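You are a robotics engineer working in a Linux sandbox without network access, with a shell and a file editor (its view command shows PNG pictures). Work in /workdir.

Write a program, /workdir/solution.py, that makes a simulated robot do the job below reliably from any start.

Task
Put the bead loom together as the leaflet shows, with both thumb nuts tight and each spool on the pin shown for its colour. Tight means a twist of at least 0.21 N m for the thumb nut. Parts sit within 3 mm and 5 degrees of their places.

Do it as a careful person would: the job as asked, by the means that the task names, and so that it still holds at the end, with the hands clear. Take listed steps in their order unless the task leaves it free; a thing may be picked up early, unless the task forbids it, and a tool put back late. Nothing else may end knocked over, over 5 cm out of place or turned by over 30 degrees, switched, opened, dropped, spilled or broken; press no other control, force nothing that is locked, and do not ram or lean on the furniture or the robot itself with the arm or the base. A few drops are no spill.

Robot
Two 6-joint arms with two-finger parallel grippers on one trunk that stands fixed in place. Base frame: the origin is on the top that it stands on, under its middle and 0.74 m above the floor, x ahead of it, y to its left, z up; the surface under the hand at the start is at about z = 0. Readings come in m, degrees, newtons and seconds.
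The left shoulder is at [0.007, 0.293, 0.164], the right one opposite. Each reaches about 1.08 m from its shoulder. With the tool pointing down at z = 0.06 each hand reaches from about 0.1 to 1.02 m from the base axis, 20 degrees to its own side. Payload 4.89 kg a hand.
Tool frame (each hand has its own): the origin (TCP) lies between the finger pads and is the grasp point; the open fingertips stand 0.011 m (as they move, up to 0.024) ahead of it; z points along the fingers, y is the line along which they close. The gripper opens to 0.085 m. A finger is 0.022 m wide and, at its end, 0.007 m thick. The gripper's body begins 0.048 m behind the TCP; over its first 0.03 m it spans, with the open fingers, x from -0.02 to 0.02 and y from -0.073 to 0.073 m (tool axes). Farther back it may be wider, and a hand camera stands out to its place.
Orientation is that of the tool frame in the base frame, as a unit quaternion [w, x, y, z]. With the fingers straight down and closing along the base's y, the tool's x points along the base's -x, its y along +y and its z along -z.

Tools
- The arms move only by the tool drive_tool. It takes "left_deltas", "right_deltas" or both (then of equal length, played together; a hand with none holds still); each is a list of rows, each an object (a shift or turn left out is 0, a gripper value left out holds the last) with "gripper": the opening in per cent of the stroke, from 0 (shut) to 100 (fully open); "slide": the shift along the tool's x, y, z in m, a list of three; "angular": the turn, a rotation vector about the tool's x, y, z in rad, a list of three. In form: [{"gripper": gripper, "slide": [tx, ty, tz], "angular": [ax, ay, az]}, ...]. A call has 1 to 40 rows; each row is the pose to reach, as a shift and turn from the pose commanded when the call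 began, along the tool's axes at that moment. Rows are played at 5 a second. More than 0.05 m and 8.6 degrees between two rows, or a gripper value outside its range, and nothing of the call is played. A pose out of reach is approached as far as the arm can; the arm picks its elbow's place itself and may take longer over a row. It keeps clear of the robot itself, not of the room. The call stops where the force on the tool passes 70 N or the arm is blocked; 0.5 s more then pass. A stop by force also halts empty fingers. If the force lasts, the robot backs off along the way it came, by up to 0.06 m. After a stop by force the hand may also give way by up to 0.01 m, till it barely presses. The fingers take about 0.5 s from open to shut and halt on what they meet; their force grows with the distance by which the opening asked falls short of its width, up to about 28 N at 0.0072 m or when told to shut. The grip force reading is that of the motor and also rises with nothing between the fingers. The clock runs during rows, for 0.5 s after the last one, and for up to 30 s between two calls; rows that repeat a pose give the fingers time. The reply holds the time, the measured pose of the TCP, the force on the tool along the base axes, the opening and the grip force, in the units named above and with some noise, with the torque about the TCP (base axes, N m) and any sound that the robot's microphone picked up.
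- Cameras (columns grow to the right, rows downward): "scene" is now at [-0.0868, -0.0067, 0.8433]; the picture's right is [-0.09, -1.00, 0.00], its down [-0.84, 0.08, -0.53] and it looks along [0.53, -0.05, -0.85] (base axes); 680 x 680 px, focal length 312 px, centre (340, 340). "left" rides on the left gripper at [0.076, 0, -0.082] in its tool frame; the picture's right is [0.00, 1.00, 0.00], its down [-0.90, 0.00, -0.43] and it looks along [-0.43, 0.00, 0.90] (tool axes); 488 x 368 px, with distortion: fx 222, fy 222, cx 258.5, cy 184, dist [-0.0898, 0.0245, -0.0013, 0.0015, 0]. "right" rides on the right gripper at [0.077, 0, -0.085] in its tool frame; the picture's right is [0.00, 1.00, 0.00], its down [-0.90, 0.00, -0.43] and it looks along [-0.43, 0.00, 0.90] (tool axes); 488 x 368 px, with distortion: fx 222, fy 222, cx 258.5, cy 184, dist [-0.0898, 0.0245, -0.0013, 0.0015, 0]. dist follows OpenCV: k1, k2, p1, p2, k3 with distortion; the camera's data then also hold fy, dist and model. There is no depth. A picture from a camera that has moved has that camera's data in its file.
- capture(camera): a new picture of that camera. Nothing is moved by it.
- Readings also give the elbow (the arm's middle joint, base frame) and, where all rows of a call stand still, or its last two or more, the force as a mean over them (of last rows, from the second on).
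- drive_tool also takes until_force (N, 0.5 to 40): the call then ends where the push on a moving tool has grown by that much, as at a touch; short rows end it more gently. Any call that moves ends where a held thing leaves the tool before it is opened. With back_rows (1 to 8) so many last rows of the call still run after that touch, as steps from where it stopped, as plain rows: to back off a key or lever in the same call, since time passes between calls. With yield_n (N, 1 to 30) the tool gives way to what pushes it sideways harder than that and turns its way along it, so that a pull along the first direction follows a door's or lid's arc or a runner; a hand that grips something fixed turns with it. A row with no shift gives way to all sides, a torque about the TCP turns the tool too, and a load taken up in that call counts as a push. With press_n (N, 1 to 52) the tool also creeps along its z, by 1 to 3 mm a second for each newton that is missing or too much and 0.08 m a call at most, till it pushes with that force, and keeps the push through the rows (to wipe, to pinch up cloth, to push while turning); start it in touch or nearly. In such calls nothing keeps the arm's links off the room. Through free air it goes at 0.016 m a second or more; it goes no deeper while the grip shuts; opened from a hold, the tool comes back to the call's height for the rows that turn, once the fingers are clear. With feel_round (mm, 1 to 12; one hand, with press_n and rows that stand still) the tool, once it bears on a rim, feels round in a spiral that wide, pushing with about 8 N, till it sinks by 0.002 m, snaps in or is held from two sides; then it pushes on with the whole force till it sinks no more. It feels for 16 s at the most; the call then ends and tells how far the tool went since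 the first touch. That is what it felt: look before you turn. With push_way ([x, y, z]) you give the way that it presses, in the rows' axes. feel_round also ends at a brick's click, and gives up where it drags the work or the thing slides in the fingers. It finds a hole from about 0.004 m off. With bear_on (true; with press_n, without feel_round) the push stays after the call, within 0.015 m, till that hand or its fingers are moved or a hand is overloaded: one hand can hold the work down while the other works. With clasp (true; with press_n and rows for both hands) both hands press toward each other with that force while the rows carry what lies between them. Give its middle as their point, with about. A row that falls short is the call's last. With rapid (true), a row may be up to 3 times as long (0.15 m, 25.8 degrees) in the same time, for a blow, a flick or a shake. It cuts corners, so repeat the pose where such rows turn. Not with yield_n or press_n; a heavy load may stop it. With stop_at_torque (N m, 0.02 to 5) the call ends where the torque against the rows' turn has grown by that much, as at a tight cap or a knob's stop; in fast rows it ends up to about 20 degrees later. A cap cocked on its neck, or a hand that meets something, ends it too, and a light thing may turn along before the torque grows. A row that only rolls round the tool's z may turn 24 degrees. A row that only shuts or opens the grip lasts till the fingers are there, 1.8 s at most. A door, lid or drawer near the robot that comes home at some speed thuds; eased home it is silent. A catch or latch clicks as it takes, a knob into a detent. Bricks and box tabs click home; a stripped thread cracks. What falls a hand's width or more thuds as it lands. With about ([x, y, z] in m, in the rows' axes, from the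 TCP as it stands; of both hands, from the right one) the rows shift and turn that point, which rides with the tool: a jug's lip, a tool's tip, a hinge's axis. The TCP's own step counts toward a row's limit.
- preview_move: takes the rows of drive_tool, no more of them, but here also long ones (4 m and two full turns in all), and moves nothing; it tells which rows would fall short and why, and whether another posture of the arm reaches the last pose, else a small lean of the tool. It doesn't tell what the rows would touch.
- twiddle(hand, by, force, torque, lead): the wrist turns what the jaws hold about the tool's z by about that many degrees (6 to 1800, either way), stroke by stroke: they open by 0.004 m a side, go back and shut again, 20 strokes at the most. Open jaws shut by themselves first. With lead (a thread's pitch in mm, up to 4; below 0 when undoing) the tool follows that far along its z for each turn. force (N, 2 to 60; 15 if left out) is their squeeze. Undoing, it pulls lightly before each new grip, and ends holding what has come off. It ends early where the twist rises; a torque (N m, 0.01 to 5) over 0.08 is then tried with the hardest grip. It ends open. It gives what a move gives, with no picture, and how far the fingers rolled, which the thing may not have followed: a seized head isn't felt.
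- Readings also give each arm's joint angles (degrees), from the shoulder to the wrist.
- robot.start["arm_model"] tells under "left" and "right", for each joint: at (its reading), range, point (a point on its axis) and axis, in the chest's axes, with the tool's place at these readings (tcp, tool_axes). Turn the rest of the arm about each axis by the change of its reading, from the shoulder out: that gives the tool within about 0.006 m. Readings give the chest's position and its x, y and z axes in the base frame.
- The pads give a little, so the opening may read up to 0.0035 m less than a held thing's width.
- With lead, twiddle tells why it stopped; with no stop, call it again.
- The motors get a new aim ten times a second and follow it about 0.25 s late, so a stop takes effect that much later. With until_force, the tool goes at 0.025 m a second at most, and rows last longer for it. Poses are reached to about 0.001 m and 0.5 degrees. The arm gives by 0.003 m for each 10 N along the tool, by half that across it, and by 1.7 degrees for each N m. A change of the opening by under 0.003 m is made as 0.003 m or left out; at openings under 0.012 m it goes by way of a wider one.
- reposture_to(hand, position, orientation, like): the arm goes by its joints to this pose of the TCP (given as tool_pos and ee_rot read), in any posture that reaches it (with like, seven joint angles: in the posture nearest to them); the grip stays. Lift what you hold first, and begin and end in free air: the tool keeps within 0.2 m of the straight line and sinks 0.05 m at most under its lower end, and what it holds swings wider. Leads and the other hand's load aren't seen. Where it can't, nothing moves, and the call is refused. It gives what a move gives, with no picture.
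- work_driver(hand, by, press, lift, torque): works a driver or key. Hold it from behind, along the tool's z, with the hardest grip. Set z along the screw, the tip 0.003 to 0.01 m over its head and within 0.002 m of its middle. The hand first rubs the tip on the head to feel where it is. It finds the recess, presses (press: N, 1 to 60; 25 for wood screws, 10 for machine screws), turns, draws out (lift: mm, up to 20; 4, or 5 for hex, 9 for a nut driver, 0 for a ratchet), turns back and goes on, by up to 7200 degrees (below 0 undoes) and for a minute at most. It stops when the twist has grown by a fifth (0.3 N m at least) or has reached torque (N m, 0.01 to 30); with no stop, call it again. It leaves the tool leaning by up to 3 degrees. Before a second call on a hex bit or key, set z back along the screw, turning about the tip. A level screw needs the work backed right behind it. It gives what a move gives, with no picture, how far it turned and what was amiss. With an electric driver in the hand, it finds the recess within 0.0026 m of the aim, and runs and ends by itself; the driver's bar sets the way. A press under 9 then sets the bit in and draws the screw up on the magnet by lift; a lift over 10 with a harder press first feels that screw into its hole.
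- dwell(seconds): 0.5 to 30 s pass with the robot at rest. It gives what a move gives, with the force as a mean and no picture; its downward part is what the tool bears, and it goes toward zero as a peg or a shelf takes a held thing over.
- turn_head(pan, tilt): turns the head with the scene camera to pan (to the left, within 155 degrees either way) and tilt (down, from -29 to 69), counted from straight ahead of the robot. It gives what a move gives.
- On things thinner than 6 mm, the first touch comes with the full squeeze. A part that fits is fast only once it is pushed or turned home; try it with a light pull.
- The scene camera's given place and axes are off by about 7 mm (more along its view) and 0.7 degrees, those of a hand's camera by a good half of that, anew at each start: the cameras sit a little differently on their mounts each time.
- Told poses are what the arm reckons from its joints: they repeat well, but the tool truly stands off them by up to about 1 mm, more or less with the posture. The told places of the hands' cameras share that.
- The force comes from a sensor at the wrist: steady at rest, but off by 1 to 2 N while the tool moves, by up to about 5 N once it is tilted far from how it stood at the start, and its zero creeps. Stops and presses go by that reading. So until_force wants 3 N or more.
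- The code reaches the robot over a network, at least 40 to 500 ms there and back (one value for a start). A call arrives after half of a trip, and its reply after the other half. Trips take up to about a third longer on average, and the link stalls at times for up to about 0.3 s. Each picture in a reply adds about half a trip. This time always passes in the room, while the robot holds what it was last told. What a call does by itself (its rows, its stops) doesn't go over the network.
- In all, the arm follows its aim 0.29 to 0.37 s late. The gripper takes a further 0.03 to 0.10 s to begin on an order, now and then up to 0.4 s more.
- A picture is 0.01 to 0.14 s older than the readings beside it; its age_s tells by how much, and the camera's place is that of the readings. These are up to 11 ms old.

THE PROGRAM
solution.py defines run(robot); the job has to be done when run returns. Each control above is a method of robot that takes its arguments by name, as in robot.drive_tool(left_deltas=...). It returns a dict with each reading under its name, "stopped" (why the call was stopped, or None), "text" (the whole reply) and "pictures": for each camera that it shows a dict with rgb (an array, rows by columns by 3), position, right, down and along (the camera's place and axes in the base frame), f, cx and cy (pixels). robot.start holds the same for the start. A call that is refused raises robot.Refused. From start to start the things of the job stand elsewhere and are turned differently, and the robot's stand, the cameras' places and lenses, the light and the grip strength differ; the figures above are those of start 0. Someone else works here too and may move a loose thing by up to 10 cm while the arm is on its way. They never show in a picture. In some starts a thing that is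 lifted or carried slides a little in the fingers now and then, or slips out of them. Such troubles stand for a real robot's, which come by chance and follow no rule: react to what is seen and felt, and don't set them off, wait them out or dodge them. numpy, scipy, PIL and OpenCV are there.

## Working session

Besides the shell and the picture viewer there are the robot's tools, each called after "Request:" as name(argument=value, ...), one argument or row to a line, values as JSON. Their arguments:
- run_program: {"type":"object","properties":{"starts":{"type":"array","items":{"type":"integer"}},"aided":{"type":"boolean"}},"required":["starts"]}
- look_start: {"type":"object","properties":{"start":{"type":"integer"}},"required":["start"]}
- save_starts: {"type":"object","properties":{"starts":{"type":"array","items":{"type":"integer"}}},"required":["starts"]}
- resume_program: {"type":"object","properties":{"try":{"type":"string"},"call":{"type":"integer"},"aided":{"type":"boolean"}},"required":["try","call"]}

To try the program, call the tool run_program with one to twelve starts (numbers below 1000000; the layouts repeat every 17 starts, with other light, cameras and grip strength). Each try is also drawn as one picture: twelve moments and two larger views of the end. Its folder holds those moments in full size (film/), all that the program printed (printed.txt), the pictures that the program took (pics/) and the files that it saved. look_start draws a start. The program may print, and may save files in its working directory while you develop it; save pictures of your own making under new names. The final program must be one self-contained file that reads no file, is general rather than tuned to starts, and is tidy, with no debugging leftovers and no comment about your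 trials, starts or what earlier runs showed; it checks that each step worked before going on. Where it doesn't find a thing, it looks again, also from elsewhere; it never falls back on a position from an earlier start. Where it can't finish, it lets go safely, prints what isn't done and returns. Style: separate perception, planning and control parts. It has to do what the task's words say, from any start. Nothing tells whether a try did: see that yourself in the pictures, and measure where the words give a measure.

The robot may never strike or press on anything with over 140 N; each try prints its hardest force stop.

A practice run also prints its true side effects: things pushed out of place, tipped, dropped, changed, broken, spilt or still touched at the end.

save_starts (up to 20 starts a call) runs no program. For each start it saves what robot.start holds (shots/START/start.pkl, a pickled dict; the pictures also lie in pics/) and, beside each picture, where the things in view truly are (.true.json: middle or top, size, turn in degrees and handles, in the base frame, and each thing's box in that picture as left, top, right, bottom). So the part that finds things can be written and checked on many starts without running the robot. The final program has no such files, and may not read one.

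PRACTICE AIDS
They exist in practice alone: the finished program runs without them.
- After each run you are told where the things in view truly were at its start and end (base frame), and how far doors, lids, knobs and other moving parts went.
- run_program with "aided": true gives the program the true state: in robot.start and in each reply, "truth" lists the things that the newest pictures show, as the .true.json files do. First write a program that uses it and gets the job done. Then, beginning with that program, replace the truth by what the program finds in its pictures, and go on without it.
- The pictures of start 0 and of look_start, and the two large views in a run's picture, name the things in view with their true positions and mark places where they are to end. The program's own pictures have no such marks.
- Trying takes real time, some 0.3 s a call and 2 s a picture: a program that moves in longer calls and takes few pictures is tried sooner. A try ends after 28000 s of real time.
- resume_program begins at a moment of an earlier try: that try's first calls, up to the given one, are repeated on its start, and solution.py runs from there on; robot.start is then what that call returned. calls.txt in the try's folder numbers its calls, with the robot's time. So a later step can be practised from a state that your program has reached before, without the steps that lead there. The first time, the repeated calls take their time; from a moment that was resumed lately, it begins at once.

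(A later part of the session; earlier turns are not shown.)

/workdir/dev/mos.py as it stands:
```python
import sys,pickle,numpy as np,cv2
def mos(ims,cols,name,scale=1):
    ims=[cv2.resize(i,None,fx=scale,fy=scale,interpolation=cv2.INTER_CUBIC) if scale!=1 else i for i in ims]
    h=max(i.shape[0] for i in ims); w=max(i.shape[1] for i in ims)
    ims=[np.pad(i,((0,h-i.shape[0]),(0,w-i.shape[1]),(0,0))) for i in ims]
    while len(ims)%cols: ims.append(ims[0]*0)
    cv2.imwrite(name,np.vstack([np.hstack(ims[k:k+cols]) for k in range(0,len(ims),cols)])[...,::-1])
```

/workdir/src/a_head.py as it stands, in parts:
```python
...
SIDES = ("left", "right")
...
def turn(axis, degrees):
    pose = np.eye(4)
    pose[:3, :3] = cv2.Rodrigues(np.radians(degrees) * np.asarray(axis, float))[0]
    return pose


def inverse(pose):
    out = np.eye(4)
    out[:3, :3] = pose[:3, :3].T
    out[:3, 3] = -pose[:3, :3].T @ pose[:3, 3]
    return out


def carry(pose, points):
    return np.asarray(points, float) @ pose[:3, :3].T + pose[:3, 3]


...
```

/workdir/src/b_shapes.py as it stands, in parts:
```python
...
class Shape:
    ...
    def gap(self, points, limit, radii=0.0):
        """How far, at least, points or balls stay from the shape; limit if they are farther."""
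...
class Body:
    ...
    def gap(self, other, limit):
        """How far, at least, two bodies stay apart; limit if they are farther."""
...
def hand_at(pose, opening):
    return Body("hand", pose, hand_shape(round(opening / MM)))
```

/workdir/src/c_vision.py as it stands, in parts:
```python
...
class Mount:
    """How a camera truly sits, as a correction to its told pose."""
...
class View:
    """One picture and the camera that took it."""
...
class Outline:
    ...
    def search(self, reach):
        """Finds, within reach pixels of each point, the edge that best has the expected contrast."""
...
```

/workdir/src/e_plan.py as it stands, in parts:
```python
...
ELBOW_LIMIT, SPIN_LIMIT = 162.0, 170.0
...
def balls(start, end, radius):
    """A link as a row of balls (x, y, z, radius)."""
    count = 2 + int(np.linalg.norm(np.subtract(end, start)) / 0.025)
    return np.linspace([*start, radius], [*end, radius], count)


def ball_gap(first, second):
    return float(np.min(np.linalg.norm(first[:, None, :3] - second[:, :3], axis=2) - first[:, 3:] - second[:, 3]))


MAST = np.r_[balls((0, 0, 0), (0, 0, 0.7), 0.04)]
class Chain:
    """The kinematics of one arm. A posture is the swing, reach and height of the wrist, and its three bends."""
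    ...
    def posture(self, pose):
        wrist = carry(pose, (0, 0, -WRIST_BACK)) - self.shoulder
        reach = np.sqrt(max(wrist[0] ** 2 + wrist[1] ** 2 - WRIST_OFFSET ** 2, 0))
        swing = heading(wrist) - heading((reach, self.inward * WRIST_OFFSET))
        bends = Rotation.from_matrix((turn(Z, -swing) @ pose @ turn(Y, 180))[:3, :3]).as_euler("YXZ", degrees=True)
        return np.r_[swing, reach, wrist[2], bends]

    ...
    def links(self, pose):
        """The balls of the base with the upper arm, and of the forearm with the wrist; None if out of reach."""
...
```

Request:
run_program(
  starts=[0,1,2,3,5,6,8,9,10,11,14,16],
)

```text
start 0: the program ran to its end; ended at 46 s after 57 calls; force stops 0; side effects: none; picture: runs/009_start0/film.png
truly, at the start (base frame, m): loom bed middle [0.289, -0.037, 0.024], turned -97.0 degrees; end frame middle [0.349, 0.228, 0.044], turned 87.0 degrees; warp roller middle [0.214, 0.333, 0.02], turned 92.0 degrees; spring comb middle [0.335, 0.38, 0.025], turned -90.0 degrees; thread spool middle [0.224, 0.284, 0.027], turned -96.0 degrees; end frame middle [0.335, -0.292, 0.044], turned 0.0 degrees; warp roller middle [0.335, -0.384, 0.021], turned -90.0 degrees; spring comb middle [0.335, -0.45, 0.025], turned -90.0 degrees; thumb nut middle [0.223, 0.205, 0.017], turned 90.0 degrees; thumb nut middle [0.255, -0.29, 0.017], turned 90.0 degrees; leaflet middle [0.52, -0.035, 0.133], turned -90.0 degrees; parts board middle [0.295, -0.36, 0.009], turned -90.0 degrees; leaflet middle [0.519, -0.365, 0.813], turned -90.0 degrees
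truly, at the end (base frame, m): loom bed middle [0.289, -0.037, 0.024], turned -97.0 degrees; end frame middle [0.349, 0.228, 0.044], turned 87.0 degrees; warp roller middle [0.214, 0.333, 0.02], turned 92.0 degrees; spring comb middle [0.335, 0.38, 0.025], turned -90.0 degrees; thread spool middle [0.224, 0.284, 0.027], turned -96.0 degrees; end frame middle [0.335, -0.292, 0.044], turned 0.0 degrees; warp roller middle [0.335, -0.384, 0.021], turned -90.0 degrees; spring comb middle [0.335, -0.45, 0.025], turned -90.0 degrees; thread spool middle [0.223, -0.335, 0.027], turned -90.0 degrees; bead dish middle [0.213, -0.393, 0.019], turned -166.0 degrees; thumb nut middle [0.223, 0.205, 0.017], turned 90.0 degrees; thumb nut middle [0.255, -0.29, 0.017], turned 90.0 degrees; parts board middle [0.295, -0.36, 0.009], turned -90.0 degrees; parts board middle [0.295, 0.29, 0.009], turned -90.0 degrees; leaflet middle [0.52, -0.035, 0.133], turned -90.0 degrees; club t-shirt middle [0.241, 0.739, 0.04], its own corners (two of the hem, then the upper outer ends) [[0.23, 0.775, 0.006], [0.216, 0.751, 0.006], [0.26, 0.667, 0.005], [0.176, 0.842, 0.005]], the middle of its top edge [0.269, 0.796, 0.008], 19% lying open

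start 1: the program ran to its end; ended at 42 s after 58 calls; force stops 0; side effects: none; picture: runs/009_start1/film.png
truly, at the start (base frame, m): loom bed middle [0.222, -0.025, 0.024], turned -82.0 degrees; end frame middle [0.335, 0.222, 0.044], turned 0.0 degrees; warp roller middle [0.335, 0.314, 0.021], turned -90.0 degrees; spring comb middle [0.335, 0.38, 0.025], turned -90.0 degrees; thread spool middle [0.243, 0.338, 0.027], turned -112.0 degrees; end frame middle [0.335, -0.292, 0.044], turned 0.0 degrees; warp roller middle [0.335, -0.384, 0.021], turned -90.0 degrees; spring comb middle [0.335, -0.45, 0.025], turned -90.0 degrees; thread spool middle [0.25, -0.321, 0.027], turned -50.0 degrees; bead dish middle [0.229, -0.422, 0.019], turned -90.0 degrees; thumb nut middle [0.251, 0.201, 0.017], turned 166.0 degrees; thumb nut middle [0.202, -0.264, 0.017], turned 121.0 degrees; leaflet middle [0.525, -0.035, 0.133], turned -90.0 degrees; parts board middle [0.295, -0.36, 0.009], turned -90.0 degrees; parts board middle [0.295, 0.29, 0.009], turned -90.0 degrees
truly, at the end (base frame, m): loom bed middle [0.222, -0.025, 0.024], turned -82.0 degrees; end frame middle [0.335, 0.222, 0.044], turned 0.0 degrees; warp roller middle [0.335, 0.314, 0.021], turned -90.0 degrees; spring comb middle [0.335, 0.38, 0.025], turned -90.0 degrees; thread spool middle [0.243, 0.338, 0.027], turned -112.0 degrees; end frame middle [0.335, -0.292, 0.044], turned 0.0 degrees; warp roller middle [0.335, -0.384, 0.021], turned -90.0 degrees; spring comb middle [0.335, -0.45, 0.025], turned -90.0 degrees; thread spool middle [0.25, -0.321, 0.027], turned -50.0 degrees; bead dish middle [0.229, -0.422, 0.019], turned -90.0 degrees; thumb nut middle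 [0.251, 0.201, 0.017], turned 166.0 degrees; thumb nut middle [0.202, -0.264, 0.017], turned 121.0 degrees; parts board middle [0.295, -0.36, 0.009], turned -90.0 degrees; parts board middle [0.295, 0.29, 0.009], turned -90.0 degrees; leaflet middle [0.525, -0.035, 0.133], turned -90.0 degrees

start 2: the program ran to its end; ended at 47 s after 58 calls; force stops 0; side effects: none; picture: runs/009_start2/film.png
truly, at the start (base frame, m): loom bed middle [0.27, 0.01, 0.024], turned -110.0 degrees; end frame middle [0.385, 0.272, 0.044], turned 0.0 degrees; warp roller middle [0.385, 0.364, 0.021], turned -90.0 degrees; spring comb middle [0.385, 0.43, 0.025], turned -90.0 degrees; thread spool middle [0.264, 0.275, 0.027], turned -75.0 degrees; end frame middle [0.385, -0.242, 0.044], turned 0.0 degrees; warp roller middle [0.385, -0.334, 0.021], turned -90.0 degrees; spring comb middle [0.385, -0.4, 0.025], turned -90.0 degrees; thread spool middle [0.261, -0.311, 0.027], turned 119.0 degrees; bead dish middle [0.279, -0.372, 0.019], turned -90.0 degrees; thumb nut middle [0.279, 0.38, 0.017], turned 75.0 degrees; thumb nut middle [0.298, -0.213, 0.017], turned 21.0 degrees; leaflet middle [0.577, 0.009, 0.133], turned -89.0 degrees; parts board middle [0.345, -0.31, 0.009], turned -90.0 degrees; parts board middle [0.345, 0.34, 0.009], turned -90.0 degrees; leaflet middle [0.569, -0.315, 0.813], turned -90.0 degrees
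truly, at the end (base frame, m): loom bed middle [0.27, 0.01, 0.024], turned -110.0 degrees; end frame middle [0.385, 0.272, 0.044], turned 0.0 degrees; warp roller middle [0.385, 0.364, 0.021], turned -90.0 degrees; spring comb middle [0.385, 0.43, 0.025], turned -90.0 degrees; thread spool middle [0.264, 0.275, 0.027], turned -75.0 degrees; end frame middle [0.385, -0.242, 0.044], turned 0.0 degrees; warp roller middle [0.385, -0.334, 0.021], turned -90.0 degrees; spring comb middle [0.385, -0.4, 0.025], turned -90.0 degrees; thread spool middle [0.261, -0.311, 0.027], turned 119.0 degrees; bead dish middle [0.279, -0.372, 0.019], turned -90.0 degrees; thumb nut middle [0.279, 0.38, 0.017], turned 75.0 degrees; thumb nut middle [0.298, -0.213, 0.017], turned 21.0 degrees; parts board middle [0.345, 0.34, 0.009], turned -90.0 degrees; parts board middle [0.345, -0.31, 0.009], turned -90.0 degrees

start 3: the program ran to its end; ended at 37 s after 57 calls; force stops 0; side effects: none; picture: runs/009_start3/film.png
truly, at the start (base frame, m): loom bed middle [0.281, 0.016, 0.024], turned -53.0 degrees; end frame middle [0.406, 0.291, 0.044], turned -99.0 degrees; warp roller middle [0.242, 0.389, 0.02], turned -60.0 degrees; spring comb middle [0.385, 0.43, 0.025], turned -90.0 degrees; thread spool middle [0.243, 0.317, 0.027], turned -55.0 degrees; end frame middle [0.378, -0.26, 0.044], turned -3.0 degrees; warp roller middle [0.373, -0.351, 0.021], turned -93.0 degrees; spring comb middle [0.369, -0.417, 0.025], turned -93.0 degrees; thread spool middle [0.263, -0.296, 0.027], turned -93.0 degrees; bead dish middle [0.265, -0.383, 0.019], turned -93.0 degrees; thumb nut middle [0.309, 0.228, 0.017], turned 32.0 degrees; thumb nut middle [0.267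, -0.236, 0.017], turned 87.0 degrees; leaflet middle [0.575, -0.024, 0.133], turned -91.0 degrees; parts board middle [0.334, -0.325, 0.009], turned -93.0 degrees; parts board middle [0.345, 0.34, 0.009], turned -90.0 degrees
truly, at the end (base frame, m): loom bed middle [0.281, 0.016, 0.024], turned -53.0 degrees; end frame middle [0.406, 0.291, 0.044], turned -99.0 degrees; warp roller middle [0.242, 0.389, 0.02], turned -60.0 degrees; spring comb middle [0.385, 0.43, 0.025], turned -90.0 degrees; thread spool middle [0.243, 0.317, 0.027], turned -55.0 degrees; end frame middle [0.378, -0.26, 0.044], turned -3.0 degrees; warp roller middle [0.373, -0.351, 0.021], turned -93.0 degrees; spring comb middle [0.369, -0.417, 0.025], turned -93.0 degrees; thread spool middle [0.263, -0.296, 0.027], turned -93.0 degrees; bead dish middle [0.265, -0.383, 0.019], turned -93.0 degrees; thumb nut middle [0.309, 0.228, 0.017], turned 32.0 degrees; thumb nut middle [0.267, -0.236, 0.017], turned 87.0 degrees; parts board middle [0.345, 0.34, 0.009], turned -90.0 degrees; parts board middle [0.334, -0.325, 0.009], turned -93.0 degrees

start 5: the program ran to its end; ended at 67 s after 58 calls; force stops 0; side effects: none; picture: runs/009_start5/film.png
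truly, at the start (base frame, m): loom bed middle [0.33, -0.045, 0.024], turned -86.0 degrees; end frame middle [0.445, 0.226, 0.044], turned 56.0 degrees; warp roller middle [0.342, 0.302, 0.021], turned -12.0 degrees; spring comb middle [0.435, 0.38, 0.025], turned -90.0 degrees; thread spool middle [0.476, 0.115, 0.018], turned -26.0 degrees; end frame middle [0.435, -0.292, 0.044], turned 0.0 degrees; warp roller middle [0.435, -0.384, 0.021], turned -90.0 degrees; spring comb middle [0.435, -0.45, 0.025], turned -90.0 degrees; thread spool middle [0.347, -0.356, 0.027], turned 86.0 degrees; bead dish middle [0.329, -0.422, 0.019], turned -90.0 degrees; thumb nut middle [0.342, 0.201, 0.017], turned 135.0 degrees; thumb nut middle [0.306, -0.279, 0.017], turned 86.0 degrees; leaflet middle [0.62, -0.035, 0.133], turned -90.0 degrees; parts board middle [0.395, 0.29, 0.009], turned -90.0 degrees; parts board middle [0.395, -0.36, 0.009], turned -90.0 degrees
truly, at the end (base frame, m): loom bed middle [0.33, -0.045, 0.024], turned -86.0 degrees; end frame middle [0.445, 0.226, 0.044], turned 56.0 degrees; warp roller middle [0.342, 0.302, 0.021], turned -12.0 degrees; spring comb middle [0.435, 0.38, 0.025], turned -90.0 degrees; thread spool middle [0.476, 0.115, 0.018], turned -26.0 degrees; end frame middle [0.435, -0.292, 0.044], turned 0.0 degrees; warp roller middle [0.435, -0.384, 0.021], turned -90.0 degrees; spring comb middle [0.435, -0.45, 0.025], turned -90.0 degrees; thread spool middle [0.347, -0.356, 0.027], turned 86.0 degrees; bead dish middle [0.329, -0.422, 0.019], turned -90.0 degrees; thumb nut middle [0.342, 0.201, 0.017], turned 135.0 degrees; thumb nut middle [0.306, -0.279, 0.017], turned 86.0 degrees; parts board middle [0.395, -0.36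, 0.009], turned -90.0 degrees; parts board middle [0.395, 0.29, 0.009], turned -90.0 degrees

start 6: the program ran to its end; ended at 43 s after 56 calls; force stops 0; side effects: none; picture: runs/009_start6/film.png
truly, at the start (base frame, m): loom bed middle [0.268, -0.026, 0.024], turned -94.0 degrees; end frame middle [0.335, 0.222, 0.044], turned 0.0 degrees; warp roller middle [0.335, 0.314, 0.021], turned -90.0 degrees; spring comb middle [0.335, 0.38, 0.025], turned -90.0 degrees; thread spool middle [0.191, 0.357, 0.027], turned 172.0 degrees; end frame middle [0.359, -0.281, 0.044], turned -81.0 degrees; warp roller middle [0.335, -0.384, 0.021], turned -90.0 degrees; spring comb middle [0.335, -0.45, 0.025], turned -90.0 degrees; thumb nut middle [0.196, 0.263, 0.017], turned 167.0 degrees; thumb nut middle [0.207, -0.242, 0.017], turned -127.0 degrees; leaflet middle [0.529, -0.032, 0.133], turned -89.0 degrees; parts board middle [0.295, -0.36, 0.009], turned -90.0 degrees
truly, at the end (base frame, m): loom bed middle [0.268, -0.026, 0.024], turned -94.0 degrees; end frame middle [0.335, 0.222, 0.044], turned 0.0 degrees; warp roller middle [0.335, 0.314, 0.021], turned -90.0 degrees; spring comb middle [0.335, 0.38, 0.025], turned -90.0 degrees; thread spool middle [0.191, 0.357, 0.027], turned 172.0 degrees; end frame middle [0.359, -0.281, 0.044], turned -81.0 degrees; warp roller middle [0.335, -0.384, 0.021], turned -90.0 degrees; spring comb middle [0.335, -0.45, 0.025], turned -90.0 degrees; thread spool middle [0.226, -0.353, 0.027], turned -102.0 degrees; bead dish middle [0.229, -0.422, 0.019], turned -90.0 degrees; thumb nut middle [0.196, 0.263, 0.017], turned 167.0 degrees; thumb nut middle [0.207, -0.242, 0.017], turned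 -127.0 degrees; parts board middle [0.295, -0.36, 0.009], turned -90.0 degrees; parts board middle [0.295, 0.29, 0.009], turned -90.0 degrees; leaflet middle [0.529, -0.032, 0.133], turned -89.0 degrees; club t-shirt middle [0.241, 0.739, 0.04], its own corners (two of the hem, then the upper outer ends) [[0.23, 0.775, 0.006], [0.216, 0.751, 0.006], [0.26, 0.667, 0.005], [0.176, 0.842, 0.005]], the middle of its top edge [0.269, 0.796, 0.008], 19% lying open

start 8: the program ran to its end; ended at 40 s after 58 calls; force stops 0; side effects: none; picture: runs/009_start8/film.png
truly, at the start (base frame, m): loom bed middle [0.281, -0.074, 0.024], turned -89.0 degrees; end frame middle [0.383, 0.182, 0.044], turned 1.0 degrees; warp roller middle [0.273, 0.272, 0.02], turned 89.0 degrees; spring comb middle [0.38, 0.34, 0.025], turned -89.0 degrees; thread spool middle [0.308, 0.313, 0.027], turned 3.0 degrees; end frame middle [0.385, -0.342, 0.044], turned 0.0 degrees; warp roller middle [0.385, -0.434, 0.021], turned -90.0 degrees; spring comb middle [0.385, -0.5, 0.025], turned -90.0 degrees; thread spool middle [0.3, -0.403, 0.027], turned -101.0 degrees; bead dish middle [0.273, -0.46, 0.019], turned 76.0 degrees; thumb nut middle [0.42, 0.071, 0.008], turned 79.0 degrees; leaflet middle [0.574, -0.079, 0.133], turned -90.0 degrees; parts board middle [0.345, -0.41, 0.009], turned -90.0 degrees; parts board middle [0.341, 0.249, 0.009], turned -89.0 degrees
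truly, at the end (base frame, m): loom bed middle [0.281, -0.074, 0.024], turned -89.0 degrees; end frame middle [0.383, 0.182, 0.044], turned 1.0 degrees; warp roller middle [0.273, 0.272, 0.02], turned 89.0 degrees; spring comb middle [0.38, 0.34, 0.025], turned -89.0 degrees; thread spool middle [0.308, 0.313, 0.027], turned 3.0 degrees; end frame middle [0.385, -0.342, 0.044], turned 0.0 degrees; warp roller middle [0.385, -0.434, 0.021], turned -90.0 degrees; spring comb middle [0.385, -0.5, 0.025], turned -90.0 degrees; thread spool middle [0.3, -0.403, 0.027], turned -101.0 degrees; bead dish middle [0.273, -0.46, 0.019], turned 76.0 degrees; thumb nut middle [0.42, 0.071, 0.008], turned 79.0 degrees; thumb nut middle [0.25, -0.305, 0.017], turned 134.0 degrees; parts board middle [0.345, -0.41, 0.009], turned -90.0 degrees; parts board middle [0.341, 0.249, 0.009], turned -89.0 degrees; club t-shirt middle [0.292, 0.689, 0.04], its own corners (two of the hem, then the upper outer ends) [[0.28, 0.725, 0.006], [0.266, 0.701, 0.006], [0.31, 0.617, 0.005], [0.226, 0.792, 0.005]], the middle of its top edge [0.319, 0.746, 0.008], 19% lying open; leaflet middle [0.574, -0.079, 0.133], turned -90.0 degrees
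truly, parts that move: white carton left bottom flap turns from 90 (shut) to 0 (open) degrees: 0 at the start, 0 to 0 on the way, 0 at the end

start 9: the program ran to its end; ended at 44 s after 56 calls; force stops 0; side effects: none; picture: runs/009_start9/film.png
truly, at the start (base frame, m): loom bed middle [0.27, 0.053, 0.024], turned -84.0 degrees; end frame middle [0.335, 0.322, 0.044], turned 0.0 degrees; warp roller middle [0.335, 0.414, 0.021], turned -90.0 degrees; spring comb middle [0.335, 0.48, 0.025], turned -90.0 degrees; thread spool middle [0.23, 0.421, 0.027], turned 160.0 degrees; end frame middle [0.372, -0.215, 0.044], turned -172.0 degrees; warp roller middle [0.331, -0.289, 0.021], turned -87.0 degrees; spring comb middle [0.335, -0.355, 0.025], turned -87.0 degrees; thread spool middle [0.381, -0.072, 0.018], turned 48.0 degrees; bead dish middle [0.227, -0.333, 0.019], turned -87.0 degrees; thumb nut middle [0.228, 0.331, 0.017], turned -103.0 degrees; thumb nut middle [0.225, -0.195, 0.017], turned -61.0 degrees; leaflet middle [0.52, 0.065, 0.133], turned -90.0 degrees; parts board middle [0.289, -0.268, 0.009], turned -87.0 degrees
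truly, at the end (base frame, m): loom bed middle [0.27, 0.053, 0.024], turned -84.0 degrees; end frame middle [0.335, 0.322, 0.044], turned 0.0 degrees; warp roller middle [0.335, 0.414, 0.021], turned -90.0 degrees; spring comb middle [0.335, 0.48, 0.025], turned -90.0 degrees; thread spool middle [0.23, 0.421, 0.027], turned 160.0 degrees; end frame middle [0.372, -0.215, 0.044], turned -172.0 degrees; warp roller middle [0.331, -0.289, 0.021], turned -87.0 degrees; spring comb middle [0.335, -0.355, 0.025], turned -87.0 degrees; thread spool middle [0.381, -0.072, 0.018], turned 48.0 degrees; bead dish middle [0.227, -0.333, 0.019], turned -87.0 degrees; thumb nut middle [0.228, 0.331, 0.017], turned -103.0 degrees; thumb nut middle [0.225, -0.195, 0.017], turned -61.0 degrees; parts board middle [0.295, 0.39, 0.009], turned -90.0 degrees; parts board middle [0.289, -0.268, 0.009], turned -87.0 degrees; leaflet middle [0.52, 0.065, 0.133], turned -90.0 degrees

start 10: the program ran to its end; ended at 46 s after 56 calls; force stops 0; side effects: none; picture: runs/009_start10/film.png
truly, at the start (base frame, m): loom bed middle [0.321, -0.095, 0.024], turned 94.0 degrees; end frame middle [0.423, 0.173, 0.044], turned 169.0 degrees; warp roller middle [0.432, 0.263, 0.021], turned -89.0 degrees; spring comb middle [0.431, 0.329, 0.025], turned -89.0 degrees; thread spool middle [0.346, 0.307, 0.027], turned 49.0 degrees; end frame middle [0.435, -0.342, 0.044], turned 0.0 degrees; warp roller middle [0.438, -0.47, 0.021], turned -87.0 degrees; spring comb middle [0.435, -0.5, 0.025], turned -90.0 degrees; thread spool middle [0.357, -0.381, 0.027], turned 79.0 degrees; bead dish middle [0.329, -0.472, 0.019], turned -90.0 degrees; thumb nut middle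 [0.313, 0.246, 0.017], turned 6.0 degrees; thumb nut middle [0.349, -0.322, 0.017], turned 111.0 degrees; leaflet middle [0.621, -0.036, 0.133], turned -91.0 degrees; parts board middle [0.395, -0.41, 0.009], turned -90.0 degrees
truly, at the end (base frame, m): loom bed middle [0.321, -0.095, 0.024], turned 94.0 degrees; end frame middle [0.423, 0.173, 0.044], turned 169.0 degrees; warp roller middle [0.432, 0.263, 0.021], turned -89.0 degrees; spring comb middle [0.431, 0.329, 0.025], turned -89.0 degrees; thread spool middle [0.346, 0.307, 0.027], turned 49.0 degrees; end frame middle [0.435, -0.342, 0.044], turned 0.0 degrees; warp roller middle [0.438, -0.47, 0.021], turned -87.0 degrees; spring comb middle [0.435, -0.5, 0.025], turned -90.0 degrees; thread spool middle [0.357, -0.381, 0.027], turned 79.0 degrees; bead dish middle [0.329, -0.472, 0.019], turned -90.0 degrees; thumb nut middle [0.313, 0.246, 0.017], turned 6.0 degrees; thumb nut middle [0.349, -0.322, 0.017], turned 111.0 degrees; parts board middle [0.395, -0.41, 0.009], turned -90.0 degrees; parts board middle [0.393, 0.238, 0.009], turned -89.0 degrees; club t-shirt middle [0.342, 0.689, 0.04], its own corners (two of the hem, then the upper outer ends) [[0.33, 0.725, 0.006], [0.316, 0.701, 0.006], [0.36, 0.617, 0.005], [0.276, 0.792, 0.005]], the middle of its top edge [0.369, 0.746, 0.008], 19% lying open; washing basket middle [0.225, 0.69, 0.03], turned -90.0 degrees

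start 11: the program ran to its end; ended at 39 s after 57 calls; force stops 0; side effects: none; picture: runs/009_start11/film.png
truly, at the start (base frame, m): loom bed middle [0.237, -0.039, 0.024], turned -94.0 degrees; end frame middle [0.341, 0.237, 0.044], turned -65.0 degrees; warp roller middle [0.194, 0.356, 0.02], turned 55.0 degrees; spring comb middle [0.335, 0.38, 0.025], turned -90.0 degrees; thread spool middle [0.347, 0.124, 0.018], turned 129.0 degrees; end frame middle [0.335, -0.292, 0.044], turned 0.0 degrees; warp roller middle [0.335, -0.384, 0.021], turned -90.0 degrees; spring comb middle [0.335, -0.45, 0.025], turned -90.0 degrees; thumb nut middle [0.195, 0.213, 0.017], turned -156.0 degrees; thumb nut middle [0.223, -0.275, 0.017], turned 90.0 degrees; leaflet middle [0.524, -0.067, 0.133], turned -88.0 degrees; parts board middle [0.295, -0.36, 0.009], turned -90.0 degrees; parts board middle [0.295, 0.29, 0.009], turned -90.0 degrees
truly, at the end (base frame, m): loom bed middle [0.237, -0.039, 0.024], turned -94.0 degrees; end frame middle [0.341, 0.237, 0.044], turned -65.0 degrees; warp roller middle [0.194, 0.356, 0.02], turned 55.0 degrees; spring comb middle [0.335, 0.38, 0.025], turned -90.0 degrees; thread spool middle [0.347, 0.124, 0.018], turned 129.0 degrees; end frame middle [0.335, -0.292, 0.044], turned 0.0 degrees; warp roller middle [0.335, -0.384, 0.021], turned -90.0 degrees; spring comb middle [0.335, -0.45, 0.025], turned -90.0 degrees; thread spool middle [0.215, -0.318, 0.027], turned -156.0 degrees; bead dish middle [0.229, -0.422, 0.019], turned -90.0 degrees; thumb nut middle [0.195, 0.213, 0.017], turned -156.0 degrees; thumb nut middle [0.223, -0.275, 0.017], turned 90.0 degrees; parts board middle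 [0.295, -0.36, 0.009], turned -90.0 degrees; parts board middle [0.295, 0.29, 0.009], turned -90.0 degrees; leaflet middle [0.524, -0.067, 0.133], turned -88.0 degrees; club t-shirt middle [0.241, 0.739, 0.04], its own corners (two of the hem, then the upper outer ends) [[0.23, 0.775, 0.006], [0.216, 0.751, 0.006], [0.26, 0.667, 0.005], [0.176, 0.842, 0.005]], the middle of its top edge [0.269, 0.796, 0.008], 19% lying open

start 14: the program ran to its end; ended at 52 s after 57 calls; force stops 0; side effects: none; picture: runs/009_start14/film.png
truly, at the start (base frame, m): loom bed middle [0.254, -0.082, 0.024], turned -93.0 degrees; end frame middle [0.335, 0.172, 0.044], turned 0.0 degrees; warp roller middle [0.335, 0.264, 0.021], turned -90.0 degrees; spring comb middle [0.335, 0.33, 0.025], turned -90.0 degrees; thread spool middle [0.194, 0.217, 0.027], turned -17.0 degrees; end frame middle [0.327, -0.347, 0.044], turned -4.0 degrees; warp roller middle [0.32, -0.439, 0.021], turned -94.0 degrees; spring comb middle [0.314, -0.505, 0.025], turned -94.0 degrees; thread spool middle [0.239, -0.368, 0.027], turned 51.0 degrees; bead dish middle [0.211, -0.469, 0.019], turned -94.0 degrees; thumb nut middle [0.218, 0.266, 0.017], turned 32.0 degrees; thumb nut middle [0.205, -0.299, 0.017], turned 164.0 degrees; leaflet middle [0.523, -0.085, 0.133], turned -88.0 degrees; parts board middle [0.281, -0.412, 0.009], turned -94.0 degrees
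truly, at the end (base frame, m): loom bed middle [0.254, -0.082, 0.024], turned -93.0 degrees; end frame middle [0.335, 0.172, 0.044], turned 0.0 degrees; warp roller middle [0.335, 0.264, 0.021], turned -90.0 degrees; spring comb middle [0.335, 0.33, 0.025], turned -90.0 degrees; thread spool middle [0.194, 0.217, 0.027], turned -17.0 degrees; end frame middle [0.327, -0.347, 0.044], turned -4.0 degrees; warp roller middle [0.32, -0.439, 0.021], turned -94.0 degrees; spring comb middle [0.314, -0.505, 0.025], turned -94.0 degrees; thread spool middle [0.239, -0.368, 0.027], turned 51.0 degrees; bead dish middle [0.211, -0.469, 0.019], turned -94.0 degrees; thumb nut middle [0.218, 0.266, 0.017], turned 32.0 degrees; thumb nut middle [0.205, -0.299, 0.017], turned 164.0 degrees; parts board middle [0.281, -0.412, 0.009], turned -94.0 degrees; parts board middle [0.295, 0.24, 0.009], turned -90.0 degrees; leaflet middle [0.523, -0.085, 0.133], turned -88.0 degrees; club t-shirt middle [0.242, 0.689, 0.04], its own corners (two of the hem, then the upper outer ends) [[0.23, 0.725, 0.006], [0.216, 0.701, 0.006], [0.26, 0.617, 0.005], [0.176, 0.792, 0.005]], the middle of its top edge [0.269, 0.746, 0.008], 19% lying open

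start 16: the program ran to its end; ended at 39 s after 57 calls; force stops 0; side effects: none; picture: runs/009_start16/film.png
truly, at the start (base frame, m): loom bed middle [0.235, 0.021, 0.024], turned -84.0 degrees; end frame middle [0.335, 0.272, 0.044], turned 0.0 degrees; warp roller middle [0.335, 0.364, 0.021], turned -90.0 degrees; spring comb middle [0.335, 0.43, 0.025], turned -90.0 degrees; thread spool middle [0.372, 0.145, 0.018], turned 57.0 degrees; end frame middle [0.335, -0.242, 0.044], turned 0.0 degrees; warp roller middle [0.335, -0.334, 0.021], turned -90.0 degrees; spring comb middle [0.335, -0.4, 0.025], turned -90.0 degrees; thread spool middle [0.24, -0.288, 0.027], turned -135.0 degrees; bead dish middle [0.229, -0.372, 0.019], turned -90.0 degrees; thumb nut middle [0.239, 0.313, 0.017], turned 1.0 degrees; thumb nut middle [0.23, -0.205, 0.017], turned -53.0 degrees; leaflet middle [0.525, 0.015, 0.133], turned -90.0 degrees; parts board middle [0.295, -0.31, 0.009], turned -90.0 degrees
truly, at the end (base frame, m): loom bed middle [0.235, 0.021, 0.024], turned -84.0 degrees; end frame middle [0.335, 0.272, 0.044], turned 0.0 degrees; warp roller middle [0.335, 0.364, 0.021], turned -90.0 degrees; spring comb middle [0.335, 0.43, 0.025], turned -90.0 degrees; thread spool middle [0.372, 0.145, 0.018], turned 57.0 degrees; end frame middle [0.335, -0.242, 0.044], turned 0.0 degrees; warp roller middle [0.335, -0.334, 0.021], turned -90.0 degrees; spring comb middle [0.335, -0.4, 0.025], turned -90.0 degrees; thread spool middle [0.24, -0.288, 0.027], turned -135.0 degrees; bead dish middle [0.229, -0.372, 0.019], turned -90.0 degrees; thumb nut middle [0.239, 0.313, 0.017], turned 1.0 degrees; thumb nut middle [0.23, -0.205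, 0.017], turned -53.0 degrees; parts board middle [0.295, 0.34, 0.009], turned -90.0 degrees; parts board middle [0.295, -0.31, 0.009], turned -90.0 degrees; leaflet middle [0.525, 0.015, 0.133], turned -90.0 degrees
```

```bash
cd /workdir; for d in runs/009*; do echo $d $(stat -c %y $d/solution.py | cut -c12-19) $(stat -c %z $d/film.png | cut -c12-19) $(tail -1 $d/calls.txt) $(ls $d/pics | wc -l); done
```

```text
runs/009_start0 16:05:44 16:07:19 57 45.5 s drive_tool 28
runs/009_start1 16:05:19 16:06:53 58 41.5 s drive_tool 28
runs/009_start10 16:05:16 16:06:49 56 45.8 s drive_tool 28
runs/009_start11 16:06:28 16:07:53 57 39.2 s drive_tool 28
runs/009_start14 16:05:53 16:07:34 57 51.5 s drive_tool 28
runs/009_start16 16:06:18 16:07:45 57 39.4 s drive_tool 28
runs/009_start2 16:05:14 16:06:52 58 46.5 s drive_tool 28
runs/009_start3 16:05:49 16:07:16 57 37.3 s drive_tool 28
runs/009_start5 16:05:17 16:07:17 58 66.3 s drive_tool 28
runs/009_start6 16:06:24 16:07:54 56 42.5 s drive_tool 28
runs/009_start8 16:06:26 16:07:51 58 39.6 s drive_tool 28
runs/009_start9 16:05:48 16:07:20 56 43.7 s drive_tool 28
```

```bash
cd /workdir; cat > /tmp/t2.py <<'EOF'
exec(open('/workdir/dev/lib.py').read())
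import re
rows=[]
for f in sorted(glob.glob('runs/009*/prev.pkl')):
    for side,way,text,op in pickle.load(open(f,'rb')):
        ch=Chain(np.array([.06,.42 if side=='left' else -.42,.164]))
        m=re.search(r'\(row (\d+): ([^;]*)',text)
        k=int(m.group(1))-1 if m else len(way)-1
        T=way[k]; 
        ELBOW_LIMIT=179; SPIN_LIMIT=181
        lk=ch.links(T)
        q=ch.posture(T); c=np.array([q[1],0,q[2]])-.1*turn(Y,q[3])[:3,0]; e=np.degrees(np.arccos(np.clip((c@c-.425**2-.392**2)/(2*.425*.392),-1,1)))
        if lk is None: rows.append((m.group(2)[:34] if m else 'ok',-1,k,q,e,[0]*6)); continue
        inner,outer=lk; h=hand_at(T,.085)
        nb=len(balls(-.16*Z,.02*Z,1)); ns=len(balls(.04*Y,.158*Y,1))
        hg=lambda b:h.shape.gap(carry(inverse(T),b[:,:3]),.099,b[:,3])
        g=[hg(inner[:nb]),hg(inner[nb:nb+ns]),hg(inner[nb+ns:]),ball_gap(outer,inner[:nb+ns]),ball_gap(outer,inner[nb+ns:]),min(hg(MAST),ball_gap(outer,MAST),ball_gap(inner,MAST))]
        rows.append((m.group(2)[:34] if m else 'ok',min(g),k,q,e,g))
import collections
print(collections.Counter(r[0] for r in rows))
by=collections.defaultdict(list)
for r in rows: by[(r[0],int(np.argmin(r[5])) if r[1]>-1 else -1)].append((round(r[1]*1000),round(r[4])))
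for k in sorted(by): print(k,sorted(by[k]) if len(by[k])<45 else sorted(by[k])[::3])
EOF
python3 /tmp/t2.py
cat > dev/data.py <<'EOF'
def load_survey(run):
    log=pickle.load(open(f'/workdir/runs/{run}/log.pkl','rb')); mounts={s:Mount() for s in SIDES}
    views=[View(p,mounts[s],[hand_at(T,op)]) for s,p,T,op in log]
    for v,l in zip(views,log): v.side=l[0]
    return views,mounts
SURVEYS={int(d.split('start')[1]):d.split('/')[-1] for d in glob.glob('/workdir/runs/00[89]_*')}
EOF
cat > /tmp/t3.py <<'EOF'
exec(open('/workdir/dev/lib.py').read()); exec(open('/workdir/dev/data.py').read())
v,m=load_survey(SURVEYS[4]); mos([x.image.astype(np.uint8)[::-1,::-1] for x in v],4,'pics/sv.png')
mos([load_survey(SURVEYS[s])[0][k].image.astype(np.uint8)[::-1,::-1] for s,k in zip(sorted(SURVEYS),[3,6]*8)],4,'pics/sv2.png')
EOF
python3 /tmp/t3.py
```

```text
Counter({"the arm would meet the robot's bod": 245, 'ok': 40, 'the arm would meet the other arm': 26, 'joint 6 at its end (1 is at the sh': 14})
('joint 6 at its end (1 is at the sh', 0) [(74, 148), (99, 130), (99, 130)]
('joint 6 at its end (1 is at the sh', 1) [(90, 139)]
('joint 6 at its end (1 is at the sh', 4) [(73, 149), (75, 148), (75, 148), (76, 148), (79, 146), (91, 140), (92, 139)]
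('joint 6 at its end (1 is at the sh', 5) [(-29, 118), (24, 124), (29, 121)]
('ok', 0) [(10, 152), (11, 151), (11, 151), (11, 151)]
('ok', 1) [(-5, 151), (-2, 151), (-1, 151), (-1, 152), (-1, 152), (-1, 158), (6, 159), (11, 151)]
('ok', 5) [(-46, 116), (-46, 117), (-45, 116), (-45, 116), (-45, 116), (-45, 119), (-44, 115), (-44, 119), (-44, 119), (-43, 119), (-42, 120), (-41, 114), (-41, 114), (-41, 120), (-41, 120), (-41, 121), (-40, 121), (-40, 121), (-40, 122), (-40, 122), (-40, 122), (-38, 113), (-35, 125), (-34, 125), (-33, 126), (-32, 127), (-27, 129), (-24, 131)]
('the arm would meet the other arm', 0) [(99, 99), (99, 103)]
('the arm would meet the other arm', 5) [(-22, 116), (-2, 108), (13, 114), (31, 113), (32, 112), (43, 105), (44, 108), (63, 104), (71, 105), (74, 102), (75, 90), (77, 92), (78, 104), (79, 104), (80, 92), (81, 93), (83, 93), (89, 95), (90, 96), (92, 96), (93, 97), (95, 101), (96, 97), (96, 101)]
("the arm would meet the robot's bod", 0) [(-13, 159), (-10, 158), (-7, 158), (-1, 149), (0, 160), (2, 155), (3, 148), (4, 147), (4, 154), (5, 150), (5, 155), (6, 147), (7, 147), (7, 154), (7, 154), (8, 147), (8, 147), (8, 152), (8, 154), (8, 154), (9, 154), (10, 154), (11, 148), (11, 153), (13, 152), (14, 151)]
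("the arm would meet the robot's bod", 1) [(-29, 156), (-23, 157), (-21, 154), (-19, 154), (-16, 158), (-13, 153), (-9, 155), (-9, 160), (-7, 160), (-5, 151), (-5, 151), (-5, 159), (-4, 159), (-3, 156), (-2, 160), (-1, 155), (1, 149), (1, 159), (2, 159), (3, 158), (3, 160), (4, 160), (6, 153), (7, 160), (9, 158), (10, 159), (10, 160), (11, 160), (14, 160), (15, 159), (16, 160), (18, 160), (23, 160), (27, 160), (28, 160), (28, 160)]
("the arm would meet the robot's bod", 3) [(28, 160), (28, 160), (28, 160), (28, 160), (28, 160), (28, 160), (28, 160), (28, 160), (28, 160), (28, 160), (28, 160), (28, 160), (28, 160), (29, 160), (29, 160), (29, 160)]
("the arm would meet the robot's bod", 5) [(-45, 131), (-45, 131), (-44, 127), (-38, 127), (-35, 130), (-34, 124), (-34, 129), (-33, 127), (-32, 124), (-31, 124), (-31, 128), (-29, 127), (-26, 127), (60, 133)]
```

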